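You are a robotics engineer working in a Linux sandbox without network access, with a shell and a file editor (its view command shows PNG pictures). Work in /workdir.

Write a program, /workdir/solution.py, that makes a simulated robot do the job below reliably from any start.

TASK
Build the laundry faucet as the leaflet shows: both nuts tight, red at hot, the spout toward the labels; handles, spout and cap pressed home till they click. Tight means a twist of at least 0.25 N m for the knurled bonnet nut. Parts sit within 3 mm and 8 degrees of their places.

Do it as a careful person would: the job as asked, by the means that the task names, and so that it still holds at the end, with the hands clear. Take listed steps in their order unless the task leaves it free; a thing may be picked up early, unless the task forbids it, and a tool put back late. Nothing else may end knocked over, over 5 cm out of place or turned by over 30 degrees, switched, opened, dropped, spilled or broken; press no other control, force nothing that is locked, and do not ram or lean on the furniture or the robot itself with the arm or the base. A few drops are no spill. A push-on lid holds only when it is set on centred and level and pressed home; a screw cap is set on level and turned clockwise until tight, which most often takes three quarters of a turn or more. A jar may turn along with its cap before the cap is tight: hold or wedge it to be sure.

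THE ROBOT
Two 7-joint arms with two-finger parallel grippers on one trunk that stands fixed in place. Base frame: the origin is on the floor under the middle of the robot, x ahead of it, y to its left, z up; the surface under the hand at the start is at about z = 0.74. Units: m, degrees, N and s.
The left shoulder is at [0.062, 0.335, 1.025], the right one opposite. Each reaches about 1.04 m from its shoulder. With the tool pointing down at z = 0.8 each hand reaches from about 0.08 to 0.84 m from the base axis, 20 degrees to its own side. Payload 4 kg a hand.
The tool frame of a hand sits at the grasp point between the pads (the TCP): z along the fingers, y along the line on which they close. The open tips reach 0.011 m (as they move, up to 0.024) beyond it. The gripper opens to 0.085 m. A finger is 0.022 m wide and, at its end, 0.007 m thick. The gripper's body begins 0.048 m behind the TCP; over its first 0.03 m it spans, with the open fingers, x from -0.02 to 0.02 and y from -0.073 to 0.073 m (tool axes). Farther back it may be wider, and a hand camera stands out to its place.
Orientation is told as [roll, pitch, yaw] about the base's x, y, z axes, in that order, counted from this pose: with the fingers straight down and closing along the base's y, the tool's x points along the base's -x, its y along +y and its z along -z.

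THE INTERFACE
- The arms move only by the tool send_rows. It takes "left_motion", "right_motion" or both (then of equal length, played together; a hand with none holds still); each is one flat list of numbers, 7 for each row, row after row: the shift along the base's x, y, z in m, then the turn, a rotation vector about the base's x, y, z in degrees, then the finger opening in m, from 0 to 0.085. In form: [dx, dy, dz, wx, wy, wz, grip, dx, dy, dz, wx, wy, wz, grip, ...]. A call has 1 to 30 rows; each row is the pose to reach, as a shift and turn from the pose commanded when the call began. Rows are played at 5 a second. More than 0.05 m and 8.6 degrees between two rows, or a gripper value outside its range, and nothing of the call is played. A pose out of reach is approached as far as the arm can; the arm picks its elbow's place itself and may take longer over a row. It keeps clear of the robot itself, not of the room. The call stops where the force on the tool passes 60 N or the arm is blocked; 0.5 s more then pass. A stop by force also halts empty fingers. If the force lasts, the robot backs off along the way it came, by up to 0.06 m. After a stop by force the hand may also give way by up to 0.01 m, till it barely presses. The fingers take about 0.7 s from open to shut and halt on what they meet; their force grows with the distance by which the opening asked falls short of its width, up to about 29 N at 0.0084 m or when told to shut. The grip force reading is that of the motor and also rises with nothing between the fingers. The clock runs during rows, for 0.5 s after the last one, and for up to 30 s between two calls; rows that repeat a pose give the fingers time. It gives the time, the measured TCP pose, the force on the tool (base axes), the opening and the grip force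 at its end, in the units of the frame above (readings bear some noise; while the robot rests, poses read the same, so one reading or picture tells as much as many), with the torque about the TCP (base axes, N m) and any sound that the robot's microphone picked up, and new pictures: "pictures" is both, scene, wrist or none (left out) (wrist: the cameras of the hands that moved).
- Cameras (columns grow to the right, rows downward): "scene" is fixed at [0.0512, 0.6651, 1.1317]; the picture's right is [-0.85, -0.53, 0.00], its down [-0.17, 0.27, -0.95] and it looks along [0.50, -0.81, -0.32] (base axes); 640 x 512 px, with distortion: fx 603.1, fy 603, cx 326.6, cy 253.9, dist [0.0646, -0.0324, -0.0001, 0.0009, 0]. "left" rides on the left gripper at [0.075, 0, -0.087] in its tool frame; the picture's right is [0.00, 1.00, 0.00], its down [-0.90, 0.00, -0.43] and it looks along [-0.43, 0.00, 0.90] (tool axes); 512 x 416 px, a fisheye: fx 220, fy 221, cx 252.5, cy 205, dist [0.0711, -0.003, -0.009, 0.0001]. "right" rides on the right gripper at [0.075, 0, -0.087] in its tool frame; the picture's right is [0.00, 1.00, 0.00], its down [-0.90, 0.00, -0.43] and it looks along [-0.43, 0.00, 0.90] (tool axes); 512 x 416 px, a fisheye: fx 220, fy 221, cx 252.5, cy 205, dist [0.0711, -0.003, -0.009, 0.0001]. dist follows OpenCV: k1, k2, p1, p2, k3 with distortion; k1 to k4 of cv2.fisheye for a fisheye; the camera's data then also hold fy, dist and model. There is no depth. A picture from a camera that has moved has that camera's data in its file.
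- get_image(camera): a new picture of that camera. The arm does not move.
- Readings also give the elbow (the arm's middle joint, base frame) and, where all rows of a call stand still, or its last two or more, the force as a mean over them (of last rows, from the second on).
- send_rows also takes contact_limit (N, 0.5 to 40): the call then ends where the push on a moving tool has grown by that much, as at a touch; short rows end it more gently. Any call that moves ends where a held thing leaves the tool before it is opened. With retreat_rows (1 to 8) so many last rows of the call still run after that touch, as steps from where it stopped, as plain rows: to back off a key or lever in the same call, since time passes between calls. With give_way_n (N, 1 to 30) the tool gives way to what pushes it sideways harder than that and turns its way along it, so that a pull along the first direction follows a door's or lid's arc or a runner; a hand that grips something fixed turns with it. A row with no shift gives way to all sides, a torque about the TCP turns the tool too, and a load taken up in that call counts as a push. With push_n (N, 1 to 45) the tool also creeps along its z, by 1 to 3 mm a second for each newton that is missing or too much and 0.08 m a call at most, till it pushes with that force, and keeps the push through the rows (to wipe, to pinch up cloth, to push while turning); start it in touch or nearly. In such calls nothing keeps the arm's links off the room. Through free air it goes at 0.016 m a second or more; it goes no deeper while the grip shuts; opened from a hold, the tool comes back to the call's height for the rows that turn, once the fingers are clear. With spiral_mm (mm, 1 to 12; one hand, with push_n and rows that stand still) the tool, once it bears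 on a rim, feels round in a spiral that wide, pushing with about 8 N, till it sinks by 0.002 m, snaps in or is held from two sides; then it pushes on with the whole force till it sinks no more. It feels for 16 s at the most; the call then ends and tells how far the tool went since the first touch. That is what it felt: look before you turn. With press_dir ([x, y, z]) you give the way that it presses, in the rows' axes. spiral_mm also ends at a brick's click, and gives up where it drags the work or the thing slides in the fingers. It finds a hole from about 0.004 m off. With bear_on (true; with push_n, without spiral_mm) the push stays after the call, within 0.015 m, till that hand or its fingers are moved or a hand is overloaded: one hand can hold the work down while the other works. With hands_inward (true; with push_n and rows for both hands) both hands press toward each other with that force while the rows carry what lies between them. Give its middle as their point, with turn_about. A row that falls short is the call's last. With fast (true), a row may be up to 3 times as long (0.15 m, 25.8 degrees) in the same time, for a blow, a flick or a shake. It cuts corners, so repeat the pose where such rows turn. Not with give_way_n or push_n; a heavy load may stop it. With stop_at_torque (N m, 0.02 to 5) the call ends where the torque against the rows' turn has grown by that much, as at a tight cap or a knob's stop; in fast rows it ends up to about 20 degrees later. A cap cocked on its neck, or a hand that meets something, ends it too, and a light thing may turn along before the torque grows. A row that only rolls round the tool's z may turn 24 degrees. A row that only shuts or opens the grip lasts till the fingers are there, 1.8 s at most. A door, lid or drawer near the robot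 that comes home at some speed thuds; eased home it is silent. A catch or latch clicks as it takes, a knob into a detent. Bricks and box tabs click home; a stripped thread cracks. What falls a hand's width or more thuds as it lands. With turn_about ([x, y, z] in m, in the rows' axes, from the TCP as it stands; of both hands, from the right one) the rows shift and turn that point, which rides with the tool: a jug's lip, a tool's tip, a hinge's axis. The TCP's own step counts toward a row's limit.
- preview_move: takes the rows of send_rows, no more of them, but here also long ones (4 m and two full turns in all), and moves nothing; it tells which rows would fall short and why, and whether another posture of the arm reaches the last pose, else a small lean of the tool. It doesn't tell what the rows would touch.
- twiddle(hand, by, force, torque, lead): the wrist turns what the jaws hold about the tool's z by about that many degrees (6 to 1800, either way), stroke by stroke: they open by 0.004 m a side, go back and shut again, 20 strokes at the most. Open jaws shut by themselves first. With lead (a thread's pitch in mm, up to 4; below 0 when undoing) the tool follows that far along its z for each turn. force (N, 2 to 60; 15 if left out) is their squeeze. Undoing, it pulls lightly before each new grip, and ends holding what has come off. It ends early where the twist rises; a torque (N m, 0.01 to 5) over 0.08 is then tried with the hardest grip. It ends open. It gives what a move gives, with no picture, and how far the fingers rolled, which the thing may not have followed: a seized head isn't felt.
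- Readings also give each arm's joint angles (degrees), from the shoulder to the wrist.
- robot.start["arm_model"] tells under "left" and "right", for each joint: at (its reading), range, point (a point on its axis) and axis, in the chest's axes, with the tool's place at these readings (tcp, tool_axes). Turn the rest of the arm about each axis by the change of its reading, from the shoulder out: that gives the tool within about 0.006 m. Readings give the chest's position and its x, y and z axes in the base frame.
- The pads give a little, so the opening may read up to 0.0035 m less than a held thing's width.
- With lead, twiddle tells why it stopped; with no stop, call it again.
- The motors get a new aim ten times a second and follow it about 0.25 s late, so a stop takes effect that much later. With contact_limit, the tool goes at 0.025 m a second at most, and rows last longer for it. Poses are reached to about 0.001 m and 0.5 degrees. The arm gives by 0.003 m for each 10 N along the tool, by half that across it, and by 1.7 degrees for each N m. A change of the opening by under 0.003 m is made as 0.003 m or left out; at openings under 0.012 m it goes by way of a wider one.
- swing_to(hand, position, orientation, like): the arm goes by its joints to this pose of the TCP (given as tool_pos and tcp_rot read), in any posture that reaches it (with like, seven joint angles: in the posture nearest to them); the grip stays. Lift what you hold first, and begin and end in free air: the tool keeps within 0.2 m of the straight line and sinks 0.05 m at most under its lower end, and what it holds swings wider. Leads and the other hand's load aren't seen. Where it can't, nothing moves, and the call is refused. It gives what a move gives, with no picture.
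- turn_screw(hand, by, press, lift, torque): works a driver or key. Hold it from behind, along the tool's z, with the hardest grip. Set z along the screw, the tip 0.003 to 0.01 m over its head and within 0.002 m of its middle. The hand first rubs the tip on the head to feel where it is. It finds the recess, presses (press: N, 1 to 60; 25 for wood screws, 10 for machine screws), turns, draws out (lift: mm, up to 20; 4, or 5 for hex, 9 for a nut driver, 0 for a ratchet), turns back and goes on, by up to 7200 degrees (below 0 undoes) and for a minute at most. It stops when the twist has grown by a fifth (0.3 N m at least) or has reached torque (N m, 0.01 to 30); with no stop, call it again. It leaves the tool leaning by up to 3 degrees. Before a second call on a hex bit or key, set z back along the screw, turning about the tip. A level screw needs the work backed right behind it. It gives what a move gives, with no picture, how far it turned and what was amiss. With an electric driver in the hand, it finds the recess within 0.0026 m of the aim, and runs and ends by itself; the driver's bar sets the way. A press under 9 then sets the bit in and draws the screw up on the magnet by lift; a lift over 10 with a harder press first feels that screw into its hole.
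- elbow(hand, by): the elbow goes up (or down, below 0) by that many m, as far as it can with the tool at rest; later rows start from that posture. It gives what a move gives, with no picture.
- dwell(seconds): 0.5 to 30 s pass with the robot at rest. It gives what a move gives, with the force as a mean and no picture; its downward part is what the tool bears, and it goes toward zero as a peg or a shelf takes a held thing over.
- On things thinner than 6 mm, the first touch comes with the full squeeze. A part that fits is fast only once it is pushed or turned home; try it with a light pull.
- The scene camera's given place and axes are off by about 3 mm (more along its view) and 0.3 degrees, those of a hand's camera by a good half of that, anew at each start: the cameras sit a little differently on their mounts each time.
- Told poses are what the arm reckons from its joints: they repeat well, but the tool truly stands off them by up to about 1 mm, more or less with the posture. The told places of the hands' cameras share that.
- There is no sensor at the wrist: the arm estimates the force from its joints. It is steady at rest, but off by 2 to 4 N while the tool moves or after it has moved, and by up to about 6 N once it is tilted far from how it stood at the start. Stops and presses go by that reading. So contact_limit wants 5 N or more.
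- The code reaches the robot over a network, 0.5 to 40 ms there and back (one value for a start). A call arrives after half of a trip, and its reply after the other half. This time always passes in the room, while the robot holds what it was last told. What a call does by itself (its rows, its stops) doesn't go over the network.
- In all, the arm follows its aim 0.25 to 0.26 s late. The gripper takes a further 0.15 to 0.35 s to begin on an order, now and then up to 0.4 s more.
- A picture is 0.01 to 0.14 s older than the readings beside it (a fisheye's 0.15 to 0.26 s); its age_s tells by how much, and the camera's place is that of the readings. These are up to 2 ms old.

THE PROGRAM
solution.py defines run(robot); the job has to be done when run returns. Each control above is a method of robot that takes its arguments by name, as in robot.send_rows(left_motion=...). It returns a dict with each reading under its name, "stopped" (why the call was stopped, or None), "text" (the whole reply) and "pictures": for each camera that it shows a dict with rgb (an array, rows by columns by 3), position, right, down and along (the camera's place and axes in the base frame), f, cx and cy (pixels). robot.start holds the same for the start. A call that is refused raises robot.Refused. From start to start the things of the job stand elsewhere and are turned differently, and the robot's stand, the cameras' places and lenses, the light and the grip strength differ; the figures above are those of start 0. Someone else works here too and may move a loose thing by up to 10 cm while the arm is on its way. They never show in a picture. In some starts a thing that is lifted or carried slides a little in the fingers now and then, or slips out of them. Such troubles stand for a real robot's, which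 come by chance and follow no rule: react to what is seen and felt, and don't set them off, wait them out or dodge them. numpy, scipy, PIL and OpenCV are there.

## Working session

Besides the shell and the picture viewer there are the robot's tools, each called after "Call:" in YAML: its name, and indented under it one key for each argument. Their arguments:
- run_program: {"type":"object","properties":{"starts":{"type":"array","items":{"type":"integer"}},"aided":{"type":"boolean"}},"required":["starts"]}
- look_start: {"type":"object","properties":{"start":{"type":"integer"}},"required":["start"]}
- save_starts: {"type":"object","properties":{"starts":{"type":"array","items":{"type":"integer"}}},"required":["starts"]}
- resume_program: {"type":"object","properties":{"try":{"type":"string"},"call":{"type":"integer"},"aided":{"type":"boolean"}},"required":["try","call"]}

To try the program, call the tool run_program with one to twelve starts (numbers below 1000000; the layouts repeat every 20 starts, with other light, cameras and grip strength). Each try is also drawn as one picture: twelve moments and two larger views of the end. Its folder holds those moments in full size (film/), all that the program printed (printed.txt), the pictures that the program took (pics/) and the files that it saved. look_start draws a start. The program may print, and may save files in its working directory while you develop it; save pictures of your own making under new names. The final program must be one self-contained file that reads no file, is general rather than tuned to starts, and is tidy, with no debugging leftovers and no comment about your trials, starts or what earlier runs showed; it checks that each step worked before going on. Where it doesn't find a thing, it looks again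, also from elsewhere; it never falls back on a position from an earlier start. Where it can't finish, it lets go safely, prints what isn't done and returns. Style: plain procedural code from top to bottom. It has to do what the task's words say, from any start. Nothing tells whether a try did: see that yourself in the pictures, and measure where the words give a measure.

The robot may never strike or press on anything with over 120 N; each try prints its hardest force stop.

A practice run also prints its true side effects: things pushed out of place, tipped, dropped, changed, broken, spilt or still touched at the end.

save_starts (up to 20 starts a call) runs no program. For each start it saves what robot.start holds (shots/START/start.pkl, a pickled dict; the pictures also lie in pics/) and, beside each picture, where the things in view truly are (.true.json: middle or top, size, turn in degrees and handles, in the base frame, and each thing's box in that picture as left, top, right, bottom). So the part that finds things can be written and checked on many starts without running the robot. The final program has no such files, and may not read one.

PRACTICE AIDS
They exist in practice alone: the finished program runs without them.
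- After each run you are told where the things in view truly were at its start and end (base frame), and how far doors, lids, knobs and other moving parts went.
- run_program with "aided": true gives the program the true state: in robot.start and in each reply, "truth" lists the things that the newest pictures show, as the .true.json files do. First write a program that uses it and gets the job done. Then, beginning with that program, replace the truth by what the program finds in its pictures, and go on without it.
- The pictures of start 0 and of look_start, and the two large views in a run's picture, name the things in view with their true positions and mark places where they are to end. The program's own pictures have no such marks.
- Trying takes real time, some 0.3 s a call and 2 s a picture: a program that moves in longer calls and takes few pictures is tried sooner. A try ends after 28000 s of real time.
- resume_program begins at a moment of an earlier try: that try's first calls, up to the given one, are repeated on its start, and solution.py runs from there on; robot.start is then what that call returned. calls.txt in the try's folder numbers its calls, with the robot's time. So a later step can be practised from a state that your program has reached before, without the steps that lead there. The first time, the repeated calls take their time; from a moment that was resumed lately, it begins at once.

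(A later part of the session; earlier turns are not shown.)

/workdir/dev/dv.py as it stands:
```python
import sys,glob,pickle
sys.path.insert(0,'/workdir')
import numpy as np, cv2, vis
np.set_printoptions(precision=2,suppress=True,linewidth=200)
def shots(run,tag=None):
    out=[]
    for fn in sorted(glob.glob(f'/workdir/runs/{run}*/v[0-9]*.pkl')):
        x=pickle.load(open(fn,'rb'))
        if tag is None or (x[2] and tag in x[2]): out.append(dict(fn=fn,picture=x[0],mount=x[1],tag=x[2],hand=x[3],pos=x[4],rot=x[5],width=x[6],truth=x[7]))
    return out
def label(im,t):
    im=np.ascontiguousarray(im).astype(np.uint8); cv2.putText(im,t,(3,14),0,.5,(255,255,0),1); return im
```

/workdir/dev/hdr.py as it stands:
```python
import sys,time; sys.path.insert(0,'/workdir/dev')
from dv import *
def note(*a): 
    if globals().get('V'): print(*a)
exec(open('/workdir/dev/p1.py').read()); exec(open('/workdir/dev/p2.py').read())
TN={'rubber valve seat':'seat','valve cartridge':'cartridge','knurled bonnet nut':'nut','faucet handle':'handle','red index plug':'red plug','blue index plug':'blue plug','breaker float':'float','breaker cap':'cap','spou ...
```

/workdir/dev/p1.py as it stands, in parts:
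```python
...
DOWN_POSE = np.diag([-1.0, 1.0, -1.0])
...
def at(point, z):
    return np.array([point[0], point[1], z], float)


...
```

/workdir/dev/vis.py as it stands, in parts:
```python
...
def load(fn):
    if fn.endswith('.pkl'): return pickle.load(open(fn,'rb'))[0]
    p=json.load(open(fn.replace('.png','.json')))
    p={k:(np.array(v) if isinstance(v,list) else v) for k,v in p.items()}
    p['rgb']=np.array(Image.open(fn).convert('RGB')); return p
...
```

```bash
cd /workdir; for s in 41 42 47 52; do echo == $s; grep -E "STEP|FOOT|TOP|heard|left the tool|direction|twiddle|mount|hover |seat in|above 0|mark" runs/009_start$s/log.txt | grep -v shot | sed -E 's/^   t([0-9.]+) .*(heard: [a-z]+).*/  t\1 \2/; s/^   t([0-9.]+) .*twiddle/  t\1 tw/; s/the twist at the wrist //' | cut -c1-120 | tr '\n' '|' | sed 's/STEP/\nSTEP/g; s/  */ /g'; echo; done
```

```text
== 41
mount [-0.28 0.31 2.41] [0.04 0.3 0.05] [ 0.4242 -0.0889 0.8019] [0.2 0.09] [152, 152, 152, 142] 0.184|mount [-0.3 -0.12 0.94] [-0.02 0.06 0.02] [ 0.4251 -0.0886 0.5177] [0.19 0. ] [152, 148, 152, 152] 0.134|
STEP seat hot 0| hover seat [ 0.2 -0. ] 9.84 0.63| seat in hand [8.509463 6.5269866] [113.16958 96.802246]| mark [-0.1 0.1] 0.42 0.9| FOOT seat 0.8101 False|
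STEP seat cold 0| hover seat [ 0.2 -0.4] 9.87 0.66| seat in hand [6.281199 6.4651055] [70.3667 86.17741]| mark [0.07 0.05] 0.48 0.96| above 0.48 [ 0.4759 -0.0881 0.812 ]| FOOT seat 0.8086 False|
STEP cartridge hot 0| hover cartridge [ 0.4 -1. ] 10.24 0.7| mark [0.02 0.14] 0.38 0.96| above 0.95 [ 0.3741 -0.0885 0.812 ]| FOOT cartridge 0.8011 True|
STEP cartridge cold 0| hover cartridge [ 0.1 -0.7] 9.89 0.67| mark [-0.09 0.24] 0.43 0.88| above 0.61 [ 0.4761 -0.0879 0.812 ]| FOOT cartridge 0.8034 True|
STEP nut hot 0| hover nut [-0.1 0.1] 18.95 0.84| mark [-0.04 0.13] 0.46 0.9| FOOT nut 0.8099 True| t233.1 tw fingers rolled: 970.0 strokes: 6| t290.2 tw fingers rolled: 530.0 strokes: 5 stopped: rose to the torque asked for|
STEP nut cold 0| hover nut [ 1.4 -5.1] 18.63 0.03|
STEP nut cold 1| hover nut [ 0.1 -0.3] 18.9 0.88| mark [0.04 0.17] 0.6 0.96| above 0.61 [ 0.4759 -0.0873 0.812 ]| FOOT nut 0.81 True| t397.3 tw fingers rolled: 960.0 strokes: 6| t452.1 tw fingers rolled: 492.0 strokes: 5 stopped: rose to the torque asked for|
STEP collar middle 0| hover collar [-0.4 0.6] 17.38 0.88| mark [0.05 0.03] -0.03 0.96| above 0.55 [ 0.4243 -0.0885 0.808 ]| FOOT collar 0.7921 True|
STEP handle hot 0| hover handle [ 0.3 -0.1] 18.87 0.78| mark [-0.03 0.16] 0.43 0.67| above 0.91 [ 0.3741 -0.0891 0.82 ]| FOOT handle 0.8277 False| t524.6 heard: snap|
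STEP handle cold 0| hover handle [ 0.2 -1.5] 18.86 0.78| mark [-0.06 0.15] 0.49 0.71| above 0.55 [ 0.4759 -0.0876 0.82 ]| FOOT handle 0.8279 False| TOP handle 1.1| TOP handle 1.1| TOP handle 1.2| t577.0 heard: snap| TOP handle 0.1|
STEP red plug hot 0| hover red plug [-0.4 0.8] 9.4 0.92| mark [0.34 0.49] -0.23 1.0| above 0.81 [ 0.3737 -0.0889 0.856 ]| FOOT red plug 0.8541 True| FOOT after spiral red plug 0.8489|
STEP blue plug cold 0| hover blue plug [0.4 1.1] 9.32 0.89| mark [0.36 0.5 ] -0.29 1.0| above 0.43 [ 0.4754 -0.0879 0.856 ]| FOOT blue plug 0.8511 True|
STEP spout middle 0| hover spout [-0.8 -1. ] 7.33 0.7| mark [ 0.17 -0.13] -0.08 0.8| above 0.53 [ 0.4242 -0.0891 0.808 ]| FOOT spout 0.7936 True| t681.3 heard: snap| direction -0.5|
STEP float middle 0| hover float [0.2 0.1] 7.03 0.96| mark [0.03 0.09] -0.09 1.0| above 0.68 [ 0.4241 -0.0895 0.876 ]| FOOT float 0.876 True| FOOT after spiral float 0.8632|
STEP cap middle 0| hover cap [-0.4 -0.6] 15.36 0.76| mark [-0.02 -0.07] 0.33 0.96| above 0.55 [ 0.424 -0.0897 0.876 ]| FOOT cap 0.8767 True| t741.8 heard: snap| FOOT after spiral cap 0.8742| t743.4 heard: pop|
STEP cap middle 1| mark [ 0.06 -0.23] 0.3 0.97| above 0.61 [ 0.4239 -0.0893 0.876 ]| FOOT cap 0.8602 False| t779.5 heard: snap|
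== 42
mount [-1.5 -0.06 5.08] [-0.11 0.68 0.06] [ 0.5929 0.0052 88.7161] [0.27 0.04] [152, 152, 147, 152] 0.164|mount [3.13 0.09 1.64] [0.16 0.02 0.01] [ 0.5924 0.005 88.6152] [0.13 0.11] [152, 152, 147, 152] 0.153|
STEP seat hot 0| hover seat [-0.6 0.3] 9.79 0.74| seat in hand [7.0352936 6.474322 ] [116.03408 87.69147]| mark [0.17 0.42] 0.24 0.97| above 0.4 [ 0.5913 -0.0452 0.812 ]| FOOT seat 0.8088 False|
STEP seat cold 0| hover seat [-0.7 -0.2] 9.79 0.67| seat in hand [ 5.2994924 10.129123 ] [180.47517 94.50837]| mark [0.03 0.15] 0.31 0.98| above 0.96 [0.5941 0.0559 0.812 ]| FOOT seat 0.8095 False|
STEP cartridge hot 0| hover cartridge [ 0.1 -0.6] 10.3 0.72| mark [-0. 0.25] 0.3 0.94| above 0.53 [ 0.5909 -0.0453 0.812 ]| FOOT cartridge 0.8008 True|
STEP cartridge cold 0| hover cartridge [-0.4 -0.6] 10.3 0.72| mark [0.02 0.04] 0.27 0.88| above 0.99 [0.5939 0.0562 0.812 ]| FOOT cartridge 0.8008 True|
STEP nut hot 0| hover nut [-0.8 -0.4] 18.87 0.99| mark [0.26 0.15] 0.31 0.96| above 0.51 [ 0.5913 -0.0451 0.812 ]| FOOT nut 0.8097 False| t217.6 tw fingers rolled: 840.0 strokes: 6| t285.7 tw fingers rolled: 629.0 strokes: 6 stopped: rose to the torque asked for|
STEP nut cold 0| hover nut [-0.5 0. ] 18.9 0.92| mark [-0.03 0.25] 0.33 0.94| above 0.94 [0.5941 0.056 0.812 ]| FOOT nut 0.81 True| t372.9 tw fingers rolled: 840.0 strokes: 6| t449.5 tw fingers rolled: 605.0 strokes: 7 stopped: rose to the torque asked for|
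STEP collar middle 0| hover collar [-0.8 0.8] 17.43 0.87| mark [-0.18 -0.09] -0.0 0.99| above 0.57 [0.5927 0.0051 0.808 ]| FOOT collar 0.7921 True|
STEP handle hot 0| hover handle [-1.3 -1.9] 18.6 0.8| mark [0.12 0.37] 0.42 0.67| above 0.45 [ 0.5914 -0.0449 0.82 ]| FOOT handle 0.8283 True| TOP handle 0.8| TOP handle 0.7| TOP handle 0.4| t531.1 heard: snap| TOP handle 0.0|
STEP handle cold 0| hover handle [-0.8 -0.3] 18.72 0.77| mark [-0.05 0.26] 0.42 0.68| above 0.43 [0.5944 0.0565 0.82 ]| FOOT handle 0.828 True| TOP handle 0.5| TOP handle 0.6| TOP handle 0.8| t575.8 heard: snap| TOP handle -0.5|
STEP red plug hot 0| hover red plug [-0.5 0.7] 9.45 0.92| mark [-0.74 0.32] -0.25 0.96| above 0.89 [ 0.5907 -0.0454 0.856 ]| FOOT red plug 0.851 True|
STEP blue plug cold 0| hover blue plug [-0.1 0.7] 9.27 0.81| mark [-0.59 0.17] -0.2 0.99| above 0.47 [0.5942 0.0565 0.856 ]| FOOT blue plug 0.8489 True|
STEP spout middle 0| hover spout [0.3 0.6] 8.08 0.69| mark [ 0.39 -0.36] -0.08 0.94| above 0.57 [0.5923 0.0044 0.808 ]| FOOT spout 0.7935 True| t666.3 heard: snap| direction 0.0|
STEP float middle 0| hover float [0. 0.9] 6.97 0.93| mark [-0.57 -0.05] -0.02 1.0| above 0.73 [0.5926 0.0047 0.876 ]| FOOT float 0.8628 False|
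STEP cap middle 0| hover cap [-0.1 -0.3] 15.11 0.78| mark [-0.49 -0.17] 0.4 1.0| above 0.64 [0.5926 0.0049 0.876 ]| FOOT cap 0.8635 True| t720.5 heard: snap|
== 47
mount [-0.64 -0.66 2.03] [-0.22 0.02 0.02] [ 0.5661 -0.0291 -154.4293] [0.36 0. ] [152, 152, 150, 152] 0.149|mount [-0.19 -1.67 -1.4 ] [-0.11 0.17 0.05] [ 0.5673 -0.0285 -154.454 ] [-0.11 0.11] [148, 152, 152, 152] 0.187|
STEP seat hot 0| hover seat [ 0.4 -1.4] 9.6 0.64| seat in hand [14.437709 7.7867503] [87.477325 66.97654 ]| mark [-0.12 0.12] 0.16 0.99| above 0.5 [ 0.6129 -0.0059 0.812 ]| FOOT seat 0.8095 False|
STEP seat cold 0| hover seat [ 0.6 -0.8] 9.57 0.8| seat in hand [15.989024 12.648875] [176.44318 79.32839]| mark [ 0. -0.2] 0.14 0.96| above 0.96 [ 0.5217 -0.0505 0.812 ]| FOOT seat 0.8097 False|
STEP cartridge hot 0| hover cartridge [ 0.2 -1.6] 10.2 0.71| mark [-0.1 0.02] 0.21 0.97| above 0.61 [ 0.6132 -0.0065 0.812 ]| FOOT cartridge 0.8103 True| FOOT after spiral cartridge 0.8008|
STEP cartridge cold 0| hover cartridge [ 0.2 -1.5] 10.24 0.76| mark [ 0.2 -0. ] 0.2 0.94| above 0.9 [ 0.5213 -0.0505 0.812 ]| FOOT cartridge 0.8009 True|
STEP nut hot 0| hover nut [ 0.5 -0.6] 18.98 0.91| mark [-0.02 -0.15] 0.29 0.93| above 0.62 [ 0.613 -0.0064 0.812 ]| FOOT nut 0.8098 True| t237.7 tw fingers rolled: 950.0 strokes: 6| t293.5 tw fingers rolled: 508.0 strokes: 5 stopped: rose to the torque asked for|
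STEP nut cold 0| hover nut [ 0.1 -0.9] 18.89 0.92| mark [ 0.47 -0.03] 0.2 0.94| above 0.86 [ 0.5219 -0.0501 0.812 ]| FOOT nut 0.8104 True| t398.4 tw fingers rolled: 970.0 strokes: 6| t453.8 tw fingers rolled: 508.0 strokes: 5 stopped: rose to the torque asked for|
STEP collar middle 0| hover collar [-0.7 1.6] 17.31 0.87| mark [ 0.17 -0.1 ] -0.04 0.96| above 0.59 [ 0.5665 -0.0292 0.808 ]| FOOT collar 0.7919 True|
STEP handle hot 0| hover handle [ 0.4 -1.2] 18.74 0.73| mark [-0.22 0.22] 0.58 0.67| above 0.5 [ 0.6134 -0.0062 0.82 ]| FOOT handle 0.8285 True| TOP handle 1.1| TOP handle 1.1| TOP handle 1.0| TOP handle 1.0| TOP handle 1.2| t562.1 heard: snap| TOP handle 0.1|
STEP handle cold 0| hover handle [ 0.1 -0.8] 18.8 0.69| mark [ 0.63 -0.16] 0.13 0.48| above 0.83 [ 0.5217 -0.0503 0.82 ]| FOOT handle 0.8283 True| TOP handle 1.1| TOP handle 1.0| TOP handle 1.0| t611.8 heard: snap| TOP handle 0.1|
STEP red plug hot 0| hover red plug [-0.1 0.8] 9.38 0.84| mark [0.4 0.6] -0.25 0.99| above 0.51 [ 0.6123 -0.0066 0.856 ]| FOOT red plug 0.854 True|
STEP red plug hot 1| mark [0.31 0.43] -0.25 1.0| above 0.48 [ 0.612 -0.0065 0.856 ]| FOOT red plug 0.849 True|
STEP blue plug cold 0| hover blue plug [-0.1 0.5] 9.34 0.78| mark [0.84 0.03] -0.19 0.97| above 0.91 [ 0.5211 -0.0512 0.856 ]| FOOT blue plug 0.8539 True|
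STEP spout middle 0| hover spout [-0.4 1.3] 7.55 0.54| mark [ 0.43 -0.04] -0.06 0.91| above 0.6 [ 0.5665 -0.0287 0.808 ]| FOOT spout 0.7936 True| t736.2 heard: snap| direction -0.5|
STEP float middle 0| hover float [-0.6 0.1] 7.04 0.88| mark [ 0.51 -0.2 ] 0.03 1.0| above 0.7 [ 0.5667 -0.029 0.876 ]| FOOT float 0.8746 True| FOOT after spiral float 0.8624|
STEP cap middle 0| hover cap [-0.5 -0.7] 15.31 0.69| mark [ 0.71 -0.01] 0.31 1.0| above 0.7 [ 0.5667 -0.029 0.876 ]| FOOT cap 0.8638 True| t793.5 heard: snap|
== 52
mount [ 1.52 -1.46 2.82] [-0.16 -0.07 -0.03] [ 0.5794 0.0524 177.1781] [0.29 0.12] [147, 149, 152, 152] 0.205|mount [-0.72 0.78 0.53] [0.06 0.37 0.04] [ 0.5801 0.0523 177.2289] [ 0.09 -0.01] [150, 152, 152, 148] 0.205|
STEP seat hot 0| hover seat [ 0.1 -0.8] 9.83 0.64| t92.8 l [481.2 381.6 771.7] e [-0.1 0.1 0.1] [0.0, -0.2, 89.9] F [0.2, 2.0, 0.5] w 0.0196 1.6 stopped in row 1 (le| seat in hand [22.297956 17.010557] [197.32701 121.75232]| mark [0.02 0.04] 0.43 0.94| above 0.36 [0.6306 0.0501 0.812 ]| FOOT seat 0.8093 False|
STEP seat cold 0| hover seat [ 1.4 -0.3] 9.76 0.76| seat in hand [20.633211 7.3413672] [123.52012 102.32931]| mark [-0.3 -0.07] 0.24 0.94| above 0.86 [0.5292 0.0548 0.812 ]| FOOT seat 0.8097 False|
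STEP cartridge hot 0| hover cartridge [ 0.4 -1.1] 9.99 0.61| mark [-0.17 0.14] 0.5 0.93| above 0.41 [0.6309 0.0499 0.812 ]| FOOT cartridge 0.8013 True|
STEP cartridge cold 0| hover cartridge [ 0.5 -1.7] 9.86 0.64| mark [0. 0.06] 0.3 0.83| above 0.87 [0.5292 0.0545 0.812 ]| FOOT cartridge 0.8011 True|
STEP nut hot 0| hover nut [ 0.7 -0.4] 18.79 0.87| mark [0.03 0.03] 0.47 0.99| above 0.49 [0.6306 0.05 0.812 ]| FOOT nut 0.8103 True| t272.2 tw fingers rolled: 920.0 strokes: 6| t336.8 tw fingers rolled: 553.0 strokes: 6 stopped: rose to the torque asked for|
STEP nut cold 0| hover nut [ 0.5 -0.5] 18.89 0.9| mark [0.04 0.14] 0.36 0.93| above 0.86 [0.5299 0.0552 0.812 ]| FOOT nut 0.8103 True| t430.1 tw fingers rolled: 940.0 strokes: 6| t487.0 tw fingers rolled: 502.0 strokes: 5 stopped: rose to the torque asked for|
STEP collar middle 0| hover collar [-0.3 0.2] 17.66 0.89| mark [-0.06 -0.29] 0.04 0.97| above 0.52 [0.5797 0.0526 0.808 ]| FOOT collar 0.792 True|
STEP handle hot 0| hover handle [ 0.4 -0.6] 18.79 0.77| mark [0.26 0.27] 0.42 0.76| above 0.39 [0.6306 0.0499 0.82 ]| FOOT handle 0.8282 True| TOP handle 2.2| TOP handle 1.8| TOP handle 1.8| t582.6 heard: snap| TOP handle 0.9|
STEP handle cold 0| hover handle [ 0.3 -0.9] 18.7 0.8| mark [-0.06 0.09] 0.28 0.64| above 0.69 [0.5295 0.0552 0.82 ]| FOOT handle 0.8282 True| TOP handle 2.1| TOP handle 2.1| TOP handle 1.8| t630.8 heard: snap| TOP handle 0.5|
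STEP red plug hot 0| hover red plug [-0.4 1.1] 9.45 0.74| mark [-0.12 -0.49] -0.31 0.97| above 0.34 [0.6298 0.0499 0.856 ]| FOOT red plug 0.8541 True| FOOT after spiral red plug 0.8486|
STEP blue plug cold 0| hover blue plug [-0.1 0.1] 9.42 0.86| mark [-0.39 -0.35] -0.21 0.9| above 0.71 [0.5282 0.0551 0.856 ]| FOOT blue plug 0.8533 True|
STEP spout middle 0| hover spout [-0. 1.] 7.3 0.53| mark [0.47 0.01] 0.33 0.67| above 0.47 [0.58 0.0523 0.808 ]| FOOT spout 0.7935 True| t727.9 heard: snap| direction 0.5|
STEP float middle 0| hover float [ 0.1 -0. ] 7.09 0.92| mark [ 0.31 -0.29] -0.3 1.0| above 0.56 [0.5797 0.0522 0.876 ]| FOOT float 0.8623 False|
STEP cap middle 0| hover cap [ 0.1 -0.5] 15.57 0.92| mark [-0.05 0.07] 0.49 0.99| above 0.65 [0.579 0.0525 0.876 ]| FOOT cap 0.8634 True| t793.8 heard: snap| TOP cap 0.3| TOP cap 0.4|
```

View /workdir/runs/009_start47/film.png

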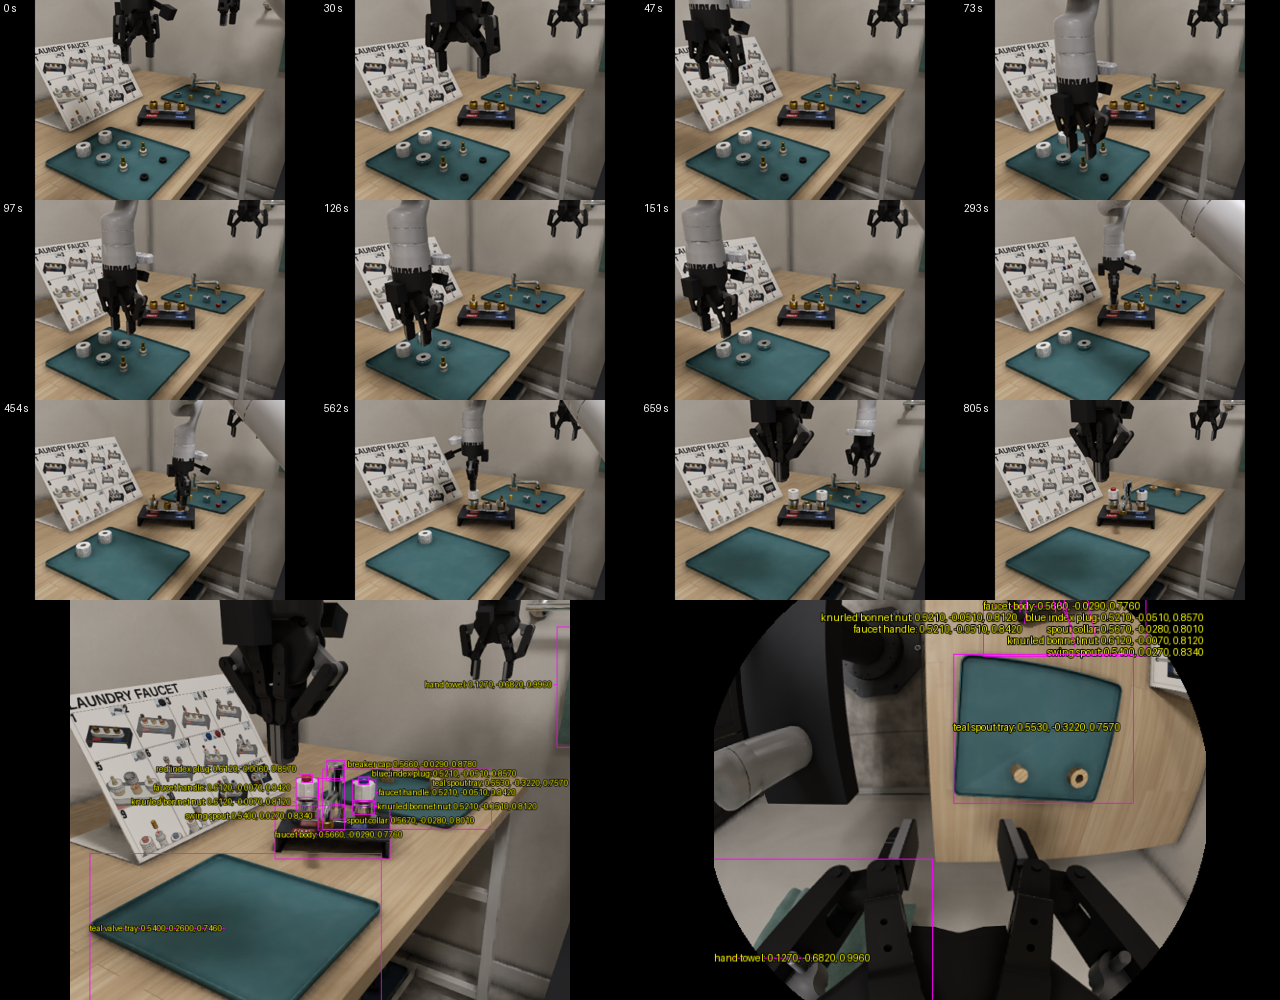

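```bash
cd /workdir; f(){ awk -v a="$2" -v b="$3" '/^   t[0-9]/{t=substr($1,2)+0} t>=a&&t<=b' runs/009_start$1/log.txt | grep -v -E "shot|parts" | sed -E "s/stopped in row/S/; s/the commanded pose is now the measured one//; s/'contact_limit'/CL/; s/  +/ /g" | cut -c1-230; echo; }; f 47 535 564; f 41 722 750; f 52 90 96
```

```text
 t535.7 l [613.9 -7.3 897.6] e [ 0.2 -0.8 -0.4] [0.0, -0.2, -154.5] F [-2.0, -0.6, 0.9] w 0.0 17.4 
 t536.5 l [614.2 -6.7 892.3] e [ 0.5 -0.2 0.3] [0.0, -0.2, -154.5] F [-2.1, 0.5, 1.8] w 0.0 18.0 
 t539.0 l [614.5 -6.6 881.1] e [ 0.7 -0.1 6.1] [-0.1, -0.2, -154.5] F [-2.6, 0.5, 2.8] w 0.0 14.3 {CL: 6.0} S 9 (left hand): the force on the tool changed by as much as was asked; the commanded pose now lies on the row's line, as 
 TOP handle 1.1
 t541.8 l [615.1 -7.2 880.2] e [ 0.6 -0.6 11.1] [0.4, 0.0, -154.5] F [-4.1, 1.4, 15.4] w 0.0 18.2 {CL: 30} 
 t542.5 l [615. -6.7 881.1] e [-0.1 0.5 0.9] [0.0, -0.2, -154.5] F [-1.8, 0.3, 3.6] w 0.0 18.6 
 TOP handle 1.1
 t543.2 l [614.3 -7.3 896.3] e [-0.8 -0.1 -1.7] [-0.1, -0.2, -154.5] F [-1.0, 0.2, 0.1] w 0.0 17.5 
 t544.6 l [545.9 -38.4 899.2] e [-0.1 0.3 1.2] [0.0, 0.4, -154.5] F [-0.8, 0.6, 0.9] w 0.0 18.1 
 body [ 0.5676 -0.0283 -154.5238] 0.78
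 t545.6 l [613.3 -6.8 898.8] e [-0.2 -0.3 0.8] [-0.1, 0.1, -154.6] F [-1.4, -0.6, 0.9] w 0.0 17.9 
 t546.3 l [613.4 -6.4 891.8] e [-0.1 0.1 -0.2] [-0.1, 0.3, -154.5] F [-1.0, 0.4, 1.9] w 0.0 18.3 
 t548.9 l [614.2 -6.5 881. ] e [ 0.8 -0. 6. ] [0.1, -0.1, -154.5] F [-1.0, 0.3, 3.3] w 0.0 18.4 {CL: 6.0} S 9 (left hand): the force on the tool changed by as much as was asked; the commanded pose now lies on the row's line, as fa
 TOP handle 1.0
 t552.0 l [615.1 -7.6 880.2] e [ 0.9 -1.1 14.2] [0.6, 0.1, -154.6] F [-4.0, 0.5, 19.5] w 0.0 18.0 {CL: 40} 
 t552.7 l [614.7 -6.9 881. ] e [-0.4 0.7 0.8] [0.1, 0.0, -154.6] F [-3.2, 0.3, 4.3] w 0.0 18.2 
 TOP handle 1.0
 t553.5 l [614.9 -6.9 897.6] e [-0.2 0.7 -0.4] [0.1, 0.0, -154.6] F [-1.4, 0.7, -0.2] w 0.0 18.2 
 t554.8 l [545.7 -39.2 897.7] e [-0.1 -0.5 -0.3] [0.2, 0.0, -154.6] F [-1.7, 0.6, 0.8] w 0.0 18.1 
 body [ 0.5676 -0.0285 -154.4742] 0.84
 t555.8 l [613.4 -7.3 898. ] e [-0.1 -0.7 0. ] [0.0, -0.1, -154.6] F [-1.6, -0.5, 0.2] w 0.0 18.2 
 t556.5 l [613.4 -6.1 892.3] e [-0.1 0.5 0.3] [0.0, 0.1, -154.6] F [-1.6, -0.3, 1.8] w 0.0 18.3 
 t559.0 l [613.9 -7.1 881.2] e [ 0.5 -0.6 6.2] [0.0, 0.1, -154.5] F [-1.7, 0.2, 3.4] w 0.0 14.8 {CL: 6.0} S 9 (left hand): the force on the tool changed by as much as was asked; the commanded pose now lies on the row's line, as fa
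 TOP handle 1.2
 t562.1 l [613.9 -7.1 879.9] e [ 0. 0. 13.7] [0.4, 0.2, -154.6] F [-5.6, 2.2, 19.0] w 0.0 18.0 {CL: 40} heard: snap
 t562.9 l [613.7 -6.9 880.1] e [-0.2 0.2 0.2] [0.0, 0.1, -154.6] F [-1.6, 0.0, 3.3] w 0.0 14.9 
 TOP handle 0.1
STEP handle cold 0
 t563.8 l [613.4 -6.5 898.5] e [-0.5 0.6 0.5] [0.0, 0.2, -154.5] F [-0.7, 0.2, 1.0] w 0.0 17.5 

 t722.2 r [ 417.8 -347.3 926.8] e [ 0.1 0.5 -0.2] [-0.1, -0.4, -89.9] F [-1.0, -0.5, 0.6] w 0.0496 0.0 
 t723.9 r [ 417.6 -346.9 804.9] e [-0.1 0.9 0.1] [-0.1, -0.1, -89.9] F [-1.9, -1.7, 0.9] w 0.0496 0.1 
 hover cap [-0.4 -0.6] 15.36 0.76
 t724.7 r [ 417.8 -348.7 805. ] e [ 0.1 -0. 0.2] [-0.1, -0.1, -90.0] F [-0.5, -0.7, 0.5] w 0.0496 0.0 
 t726.6 r [ 417.8 -348.5 776.8] e [ 0.1 0.2 -0.5] [-0.2, -0.1, -90.0] F [-1.2, -1.0, 0.9] w 0.0496 0.1 {CL: 8} 
 t727.9 r [ 417.8 -348.6 777. ] e [ 0.1 0.1 -0.3] [-0.1, -0.1, -90.0] F [-1.3, -1.2, 0.9] w 0.0304 28.8 
 t729.7 r [ 417.8 -348.7 936.1] e [ 0.1 -0. -0.2] [-0.1, -0.1, -90.0] F [-0.9, -1.3, 0.1] w 0.0304 28.3 
 t733.0 r [349.4 -89.9 936. ] e [ 0.2 -0.3 -0.3] [0.0, -0.1, -179.5] F [-1.0, -1.5, 0.2] w 0.0304 28.9 
 body [ 0.4241 -0.0897 0.0689] 0.78
 mark [-0.02 -0.07] 0.33 0.96
 t734.0 r [423.3 -89.7 936.5] e [0. 0. 0.2] [0.0, 0.0, -179.9] F [-2.7, -1.6, 0.3] w 0.0308 29.2 
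 t734.9 r [423.3 -89.9 929.7] e [ 0. -0.2 -0.3] [0.0, 0.1, -179.9] F [-2.0, -1.2, 1.2] w 0.0308 28.6 
 above 0.55 [ 0.424 -0.0897 0.876 ]
 t738.1 r [423. -88.7 909.7] e [-0.3 1. 16.9] [-0.3, 0.3, -179.8] F [-1.8, -0.9, 1.0] w 0.0308 28.6 {CL: 6.0} S 13 (right hand): the force on the tool changed by as much as was asked; the commanded pose now lies on the row's line,
 FOOT cap 0.8767 True
 t741.8 r [421.3 -87.9 907.2] e [-1.7 0.8 -2.5] [0.2, 0.0, 180.0] F [-2.7, 1.3, -1.4] w 0.0308 29.0 {'push_n': 8, 'spiral_mm': 3} the right tool went since the first touch: [-0.0018, 0.0007, -0.0024] heard: snap S 4 (right hand): 
 t742.5 r [421.3 -87.9 907.2] e [0. 0. 0.] [0.2, 0.0, 180.0] F [-2.8, 1.2, -1.3] w 0.0308 29.1 
 FOOT after spiral cap 0.8742
 t743.4 r [422.5 -89.2 936.9] e [ 1.2 -1.3 0.6] [0.1, 0.1, 179.8] F [-1.0, -1.7, -0.5] w 0.0308 29.2 heard: pop
 t746.3 r [ 416.9 -347.7 936.3] e [-0.8 0.1 0. ] [-0.3, -0.1, -90.1] F [-1.0, -1.2, 0.2] w 0.0308 28.0 
 t748.0 r [ 417.6 -346.7 807.8] e [-0.1 1.1 0.5] [0.1, 0.0, -89.7] F [-1.8, -0.9, 0.4] w 0.0308 28.8 

 t90.8 l [481.2 381.6 771.7] e [-0.1 0.1 0.1] [0.0, -0.2, 89.9] F [0.2, 2.1, 0.3] w 0.0396 0.1 {CL: 8} 
 t92.8 l [481.2 381.6 771.7] e [-0.1 0.1 0.1] [0.0, -0.2, 89.9] F [0.2, 2.0, 0.5] w 0.0196 1.6 S 1 (left hand): the held thing left the tool; 
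 t94.2 l [480.9 381.4 876.1] e [-0.3 -0.2 0.5] [-0.1, -0.2, 89.9] F [-1.2, 0.9, 2.4] w 0.0196 2.6 
 seat in hand [22.297956 17.010557] [197.32701 121.75232]
```

```bash
cd /workdir; grep -h -o -E "stopped in row [0-9]+ \([a-z]+ hand\): .*" runs/009_start*/log.txt | sed -E 's/row [0-9]+ \([a-z]+ hand\)//' | sort | uniq -c | sort -rn | cut -c1-400; grep -h "contact_limit': \(1[26]\|3[02]\|40\)" runs/009_start*/log.txt | sed -E "s/stopped in row/S/; s/\(.*as was asked.*//; s/'contact_limit'/CL/; s/  +/ /g" | cut -c1-200; grep -h spiral_mm runs/009_start*/log.txt | cut -c1-520
```

```text
     64 stopped in : the force on the tool changed by as much as was asked; the commanded pose now lies on the row's line, as far along as the tool got
      6 stopped in : it sank and bears again, or is held from two sides; the commanded pose is now the measured one
      1 stopped in : the held thing left the tool; the commanded pose is now the measured one
 t524.6 l [374.1 -89.1 859.1] e [-0.3 0. 10.2] [0.0, 0.1, -179.6] F [-6.4, 6.5, 17.2] w 0.038 28.3 {CL: 16} heard: snap
 t554.4 l [475.3 -88. 859.7] e [ 0.1 -0.4 10.8] [0.1, 0.2, -179.2] F [-3.4, 3.4, 16.5] w 0.0376 27.9 {CL: 16} 
 t567.1 l [476.2 -88.5 880.3] e [ 0.5 -0.7 11.2] [0.1, 0.1, -179.7] F [-4.0, 2.0, 15.4] w 0.0 23.0 {CL: 30} 
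 t577.0 l [476.9 -88. 879.7] e [ 0.3 -0.6 13.5] [0.4, 0.1, -179.3] F [-3.8, 3.6, 21.9] w 0.0 23.5 {CL: 40} heard: snap
 t619.4 r [373.1 -88.4 882.3] e [-0.1 -0.1 6.5] [-0.2, 0.0, -179.3] F [-1.8, -1.4, 1.6] w 0.0184 28.8 {CL: 12} S 6 
 t646.2 r [474.9 -87.8 884.6] e [-0.1 0. 6.6] [0.0, -0.1, -179.3] F [-2.1, -0.9, 1.0] w 0.0184 28.6 {CL: 12} S 6 
 t681.3 r [424.3 -87.8 886.1] e [ 0. 1.1 11. ] [0.2, 0.2, -179.2] F [-6.7, -3.3, 22.4] w 0.024 29.2 {CL: 32} heard: snap
 t779.5 r [423.4 -88.1 891.9] e [-0.2 1. 6.9] [-0.1, 0.1, -179.3] F [-4.9, 0.6, 15.2] w 0.0304 28.6 {CL: 16} heard: snap
 t507.6 l [591.4 -45.1 860.4] e [ 0.2 -0.3 7. ] [0.1, 0.1, 88.6] F [-2.3, 3.8, 10.6] w 0.038 32.3 {CL: 16} 
 t520.9 l [591.9 -46.2 879.8] e [ 0.4 -0.5 11. ] [-0.2, -0.1, 88.3] F [-1.2, 3.1, 15.4] w 0.0 25.3 {CL: 30} 
 t531.1 l [590.9 -45.7 879.9] e [ 0.3 -0.3 14.5] [-0.6, -0.1, 88.4] F [-6.1, 5.3, 20.4] w 0.0 25.4 {CL: 40} heard: snap
 t553.9 l [595.1 55.7 859.9] e [0.5 0. 7.2] [0.2, 0.2, 88.5] F [-2.7, 1.8, 11.6] w 0.038 32.9 {CL: 16} 
 t565.9 l [595.5 55.7 879.8] e [ 1. -0.4 11.3] [-0.8, 0.1, 88.6] F [-1.9, 1.4, 18.5] w 0.0 23.4 {CL: 30} 
 t575.8 l [594.4 55.4 879.5] e [ 0.4 0. 13.7] [-0.5, 0.0, 88.5] F [-2.6, 3.1, 21.1] w 0.0 23.2 {CL: 40} heard: snap
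 t606.8 r [591. -44.6 884.7] e [0.1 0.1 6.6] [0.0, -0.1, -91.6] F [-2.7, -1.4, 11.9] w 0.0185 33.0 {CL: 12} 
 t631.3 r [594.3 56.9 882.2] e [0. 0.3 6.6] [0.2, -0.2, -91.5] F [-2.3, -2.3, 11.9] w 0.0189 32.8 {CL: 12} 
 t662.5 r [593.4 4.7 887.1] e [ 1. 1. 12.] [-0.3, -0.2, 88.8] F [-0.8, -0.8, 16.5] w 0.0239 32.6 {CL: 32} 
 t666.3 r [593.3 5.1 886.3] e [-0.1 0.4 14.2] [-0.1, -0.3, 88.8] F [-5.5, -3.4, 21.2] w 0.0239 32.7 {CL: 40} heard: snap
 t720.5 r [592.3 5.1 895.8] e [-0.8 0. 6.6] [0.3, 0.2, -91.5] F [-1.4, -2.7, 10.1] w 0.0309 32.5 {CL: 16} heard: snap
 t529.2 l [612.6 -5.9 860.3] e [0.3 0.6 7.2] [0.3, -0.1, -154.8] F [-5.0, 1.0, 10.4] w 0.038 25.1 {CL: 16} 
 t541.8 l [615.1 -7.2 880.2] e [ 0.6 -0.6 11.1] [0.4, 0.0, -154.5] F [-4.1, 1.4, 15.4] w 0.0 18.2 {CL: 30} 
 t552.0 l [615.1 -7.6 880.2] e [ 0.9 -1.1 14.2] [0.6, 0.1, -154.6] F [-4.0, 0.5, 19.5] w 0.0 18.0 {CL: 40} 
 t562.1 l [613.9 -7.1 879.9] e [ 0. 0. 13.7] [0.4, 0.2, -154.6] F [-5.6, 2.2, 19.0] w 0.0 18.0 {CL: 40} heard: snap
 t589.1 l [522. -50.8 859.8] e [ 0.5 -0.4 7. ] [0.2, 0.1, -154.4] F [-4.6, 3.2, 12.5] w 0.038 24.6 {CL: 16} 
 t601.7 l [522.3 -51.2 880.3] e [ 0.5 -1.1 11.2] [0.1, 0.3, -154.6] F [-3.3, 2.1, 17.6] w 0.0 18.8 {CL: 30} 
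 t611.8 l [522.3 -51.4 879.7] e [ 0.4 -0.3 13.7] [0.6, 0.1, -154.6] F [-5.5, 3.1, 20.9] w 0.0 18.9 {CL: 40} heard: snap
 t681.7 r [612.3 -6.2 882.5] e [0.8 0.8 6.5] [0.1, -0.1, -154.5] F [-4.8, -1.0, 10.4] w 0.0188 24.9 {CL: 12} 
 t707.6 r [520.8 -50.7 882.4] e [ 0.1 -0.1 1.9] [0.0, -0.1, -154.8] F [-1.1, 0.7, 3.1] w 0.0188 24.3 {CL: 12} 
 t736.2 r [568. -27.4 886.4] e [ 1. 1.2 11.3] [0.0, 0.6, -154.7] F [-3.1, -1.4, 15.8] w 0.024 24.3 {CL: 32} heard: snap
 t793.5 r [566.4 -28.6 895.7] e [-0.7 0.3 6.4] [0.2, 0.2, -154.4] F [-4.9, 0.1, 8.4] w 0.0308 24.6 {CL: 16} heard: snap
 t560.3 l [631.5 49.6 860.4] e [ 0.1 -0.1 7.4] [0.1, 0.2, 176.9] F [-3.4, 1.8, 10.5] w 0.0379 22.4 {CL: 16} 
 t572.6 l [631.2 48.7 881. ] e [ 0.5 -0.4 10.8] [0.5, 0.3, 176.9] F [-2.3, 2.9, 16.8] w 0.0 18.5 {CL: 30} 
 t582.6 l [630.9 49.8 880.7] e [-0.3 0.3 13.9] [0.4, 0.3, 176.8] F [-8.1, 4.9, 22.3] w 0.0 12.9 {CL: 40} heard: snap
 t608.1 l [529.6 54.8 860.4] e [0.3 0.2 7.1] [0.2, 0.2, 176.7] F [-2.1, 1.9, 14.1] w 0.0379 22.7 {CL: 16} 
 t620.7 l [530.7 53.8 880.8] e [ 0.6 -1. 10.7] [0.1, -0.1, 177.0] F [-3.5, 3.6, 20.4] w 0.0 13.0 {CL: 30} 
 t630.8 l [530.1 54.5 880.4] e [-0.1 0.2 13.6] [0.3, 0.2, 177.0] F [-5.2, 4.4, 25.2] w 0.0 13.3 {CL: 40} heard: snap
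 t668.6 r [630.9 49. 882.7] e [ 0.2 -0.2 6.6] [-0.2, 0.1, 176.6] F [-1.2, -1.8, 10.2] w 0.0187 22.9 {CL: 12} 
 t694.8 r [529.4 54.7 882.3] e [-0.1 0.1 1.7] [0.0, 0.1, 176.8] F [2.3, -0.5, 1.8] w 0.0187 23.0 {CL: 12} 
 t724.0 r [581.3 52.4 886.7] e [ 1.2 0.4 12.3] [-0.3, 0.1, 176.9] F [-0.8, -0.6, 15.5] w 0.024 22.5 {CL: 32} 
 t727.9 r [581.8 52.1 885.8] e [ 0.5 -0.3 14.1] [-0.1, 0.0, 176.8] F [-4.6, -3.9, 19.0] w 0.024 22.8 {CL: 40} heard: snap
 t783.7 r [580. 52.4 896.3] e [0. 0.2 7.6] [-0.1, 0.3, 176.7] F [0.8, -1.7, 9.9] w 0.0307 23.4 {CL: 16} 
 t796.5 r [579.4 53.5 918.3] e [ 0.1 0.1 12. ] [-0.2, 0.2, 176.7] F [-4.2, -2.3, 17.4] w 0.0 12.6 {CL: 30} 
   t616.7 r [373.2 -88.3 882.4] e [-0.1  0.6 -5.2] [0.2, -0.4, -179.3] F [-2.7, -1.7, 1.3] w 0.0184 28.8 {'push_n': 8, 'spiral_mm': 3} the right tool went since the first touch: [-0.0002, 0.0005, -0.0052] stopped in row 4 (right hand): it sank and bears again, or is held from two sides; the commanded pose is now the measured one
   t711.0 r [422.8 -88.4 902.5] e [ -0.5   0.2 -12.9] [-0.6, -0.3, -179.9] F [-1.3, -0.4, 0.9] w 0.0136 28.9 {'push_n': 8, 'spiral_mm': 3} the right tool went since the first touch: [-0.0001, -0.0002, -0.012] stopped in row 4 (right hand): it sank and bears again, or is held from two sides; the commanded pose is now the measured one
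   t741.8 r [421.3 -87.9 907.2] e [-1.7  0.8 -2.5] [0.2, 0.0, 180.0] F [-2.7, 1.3, -1.4] w 0.0308 29.0 {'push_n': 8, 'spiral_mm': 3} the right tool went since the first touch: [-0.0018, 0.0007, -0.0024] heard: snap stopped in row 4 (right hand): it sank and bears again, or is held from two sides; the commanded pose is now the measured one
   t117.4 l [612.   -5.9 851.6] e [-0.7  0.9 -9.6] [0.2, -0.1, -154.6] F [-0.5, 0.0, 2.2] w 0.008 24.1 {'push_n': 8, 'spiral_mm': 3} the left tool went since the first touch: [-0.0011, 0.0005, -0.0095] stopped in row 4 (left hand): it sank and bears again, or is held from two sides; the commanded pose is now the measured one
   t764.3 r [566.2 -29.  901.8] e [ -1.1  -0.4 -12.2] [0.1, -0.1, -154.3] F [-0.3, -0.1, 0.8] w 0.014 25.0 {'push_n': 8, 'spiral_mm': 3} the right tool went since the first touch: [-0.0006, -0.0004, -0.0122] stopped in row 4 (right hand): it sank and bears again, or is held from two sides; the commanded pose is now the measured one
   t666.1 r [630.7  49.2 882.7] e [-0.3  0.  -5.5] [0.2, 0.3, 176.6] F [0.5, 0.2, 1.5] w 0.0187 22.5 {'push_n': 8, 'spiral_mm': 3} the right tool went since the first touch: [-0.0002, -0.0002, -0.0053] stopped in row 4 (right hand): it sank and bears again, or is held from two sides; the commanded pose is now the measured one
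```

```bash
cd /workdir; cat >> dev/hdr.py <<'E'
exec(open('/workdir/dev/p3.py').read().split('import pickle')[0])
def shots(run,tag=None):
    out=[]
    for fn in sorted(glob.glob(f'/workdir/runs/{run}*/v[0-9]*.pkl')):
        x=pickle.load(open(fn,'rb'))
        if tag is None or (x[2] and tag in x[2]): out.append(dict(fn=fn,picture=x[0],mount=x[1],tag=x[2],hand=x[3],pos=x[4],rot=x[5],width=x[6],truth=x[7],**(x[8] if len(x)>8 else {})))
    return out
NT={v:k for k,v in TN.items()}
E
cat > dev/slides.py <<'E'
exec(open('/workdir/dev/hdr.py').read())
for d in sorted(glob.glob('/workdir/runs/'+sys.argv[1]+'*')):
  run=d.split('/')[-1]; out=[]
  for s in shots(run+'/../'+run if 0 else run):
    if not s['fn'].startswith(d+'/') or not s.get('held') or not s['truth']: continue
    h=s['held']; ax=Rotation.from_euler('xyz',s['rot'],degrees=True).as_matrix()@DOWN_POSE
    foot=s['pos']+ax@h['offset']
    T=[t for t in s['truth'] if t['name']==NT[h['name']]]
    if not T: continue
    def f(t): return at(t.get('handles',[t['centre']])[0],t['foot_top_z'][0])
    t=min(T,key=lambda t:np.linalg.norm(f(t)-foot)); e=ax.T@(f(t)-foot)*1e3
    if len(sys.argv)>2 or np.abs(e).max()>1.9 or t['tilt']>1: out.append(f"{s['fn'][-7:-4]} {s['tag']} {np.round(e,1)} tilt {t['tilt']}")
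  print(run,' | '.join(out))
E
python3 dev/slides.py 009; python3 dev/slides.py 009_start41 all
```

```text
009_start41 013 seat lifted [ 0.5  0.7 -0.5] tilt 3 | 014 seat aim [-0.1 -0.1 -0.3] tilt 3 | 015 seat above [ 0.4 -0.  -0.8] tilt 3 | 019 seat lifted [-0.  -0.3  0.3] tilt 3 | 020 seat aim [-0.1 -0.9 -0.3] tilt 3 | 021 seat above [ 0.  -0.5 -0. ] tilt 3 | 033 cartridge above [-0.4 -0.6  2.5] tilt 0 | 082 blue plug aim [ 1.  -0.3  2.4] tilt 0 | 083 blue plug above [0.8 0.4 2. ] tilt 0 | 101 cap aim [ 0.9  0.1 13. ] tilt 4 | 102 cap above [ 1.9  0.1 13.7] tilt 4 | 106 cap aim [ 1.6  0.2 -3.3] tilt 0 | 107 cap above [ 1.3  0.6 -3.1] tilt 0
009_start42 014 seat lifted [ 0.5 -0.  -0.6] tilt 2 | 015 seat aim [-0.1  0.3 -0.4] tilt 2 | 016 seat above [ 0.6  0.5 -1.1] tilt 2 | 020 seat lifted [ 0.7  0.3 -0.2] tilt 3 | 021 seat aim [ 0.8 -0.3 -0.8] tilt 3 | 022 seat above [ 0.2  0.3 -0.9] tilt 3 | 053 collar above [-2.   0.2  0.1] tilt 0
009_start47 013 seat lifted [ 0.5  0.2 -0.2] tilt 3 | 014 seat aim [ 0.  -0.3 -0.6] tilt 3 | 015 seat above [ 0.1  0.3 -0.3] tilt 3 | 019 seat lifted [ 0.5  0.  -0.7] tilt 3 | 020 seat aim [ 0.   0.2 -0.6] tilt 2 | 021 seat above [ 0.2  0.3 -0.2] tilt 2
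009_start52 031 seat lifted [0.1 0.3 0.6] tilt 5 | 032 seat aim [-0.9 -0.3 -0.1] tilt 5 | 033 seat above [-1.2  0.1  0.2] tilt 5
009_start41 013 seat lifted [ 0.5  0.7 -0.5] tilt 3 | 014 seat aim [-0.1 -0.1 -0.3] tilt 3 | 015 seat above [ 0.4 -0.  -0.8] tilt 3 | 019 seat lifted [-0.  -0.3  0.3] tilt 3 | 020 seat aim [-0.1 -0.9 -0.3] tilt 3 | 021 seat above [ 0.  -0.5 -0. ] tilt 3 | 025 cartridge lifted [ 0.6 -0.   0. ] tilt 0 | 026 cartridge aim [ 0.1 -0.5 -0.1] tilt 0 | 027 cartridge above [-0.1 -0.  -0.1] tilt 0 | 031 cartridge lifted [ 0.2  0.2 -0. ] tilt 1 | 032 cartridge aim [0.7 0.2 0.2] tilt 1 | 033 cartridge above [-0.4 -0.6  2.5] tilt 0 | 037 nut lifted [0.1 0.1 0. ] tilt 0 | 038 nut aim [-0.7  0.3  0.4] tilt 0 | 039 nut above [-0.5  0.1 -0.4] tilt 0 | 046 nut lifted [ 0.   0.3 -0. ] tilt 0 | 047 nut aim [ 0.4 -0.   0.1] tilt 0 | 048 nut above [ 0.4 -0.6  0.5] tilt 0 | 053 collar lifted [-0.2  0.   0. ] tilt 0 | 054 collar aim [ 0.4  0.5 -0.1] tilt 0 | 055 collar above [0.9 0.6 0.4] tilt 0 | 059 handle lifted [0. 0. 0.] tilt 0 | 060 handle aim [ 1.1 -0.2 -0.3] tilt 0 | 061 handle above [ 1.  -0.2 -0.2] tilt 0 | 065 handle lifted [ 0.7 -0.1  0. ] tilt 0 | 066 handle aim [ 0.5 -0.1  0.1] tilt 0 | 067 handle above [ 0.9 -0.4  0.3] tilt 0 | 075 red plug lifted [-0.1  0.1  0. ] tilt 0 | 076 red plug aim [ 1.5  0.4 -0.1] tilt 1 | 077 red plug above [ 0.9  0.6 -0.6] tilt 1 | 081 blue plug lifted [-0.2  0.4  0. ] tilt 0 | 082 blue plug aim [ 1.  -0.3  2.4] tilt 0 | 083 blue plug above [0.8 0.4 2. ] tilt 0 | 087 spout lifted [-0.2 -0.5  0. ] tilt 0 | 088 spout aim [0.3 1.1 1. ] tilt 0 | 089 spout above [0.  0.4 0.1] tilt 0 | 094 float lifted [-0.1  0.5 -0. ] tilt 1 | 095 float aim [1.3 0.6 0.7] tilt 0 | 096 float above [0.7 0.6 0.9] tilt 1 | 100 cap lifted [-0.1  0.3 -0.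 ] tilt 0 | 101 cap aim [ 0.9  0.1 13. ] tilt 4 | 102 cap above [ 1.9  0.1 13.7] tilt 4 | 105 cap lifted [ 0.   0.5 -0. ] tilt 0 | 106 cap aim [ 1.6  0.2 -3.3] tilt 0 | 107 cap above [ 1.3  0.6 -3.1] tilt 0
```

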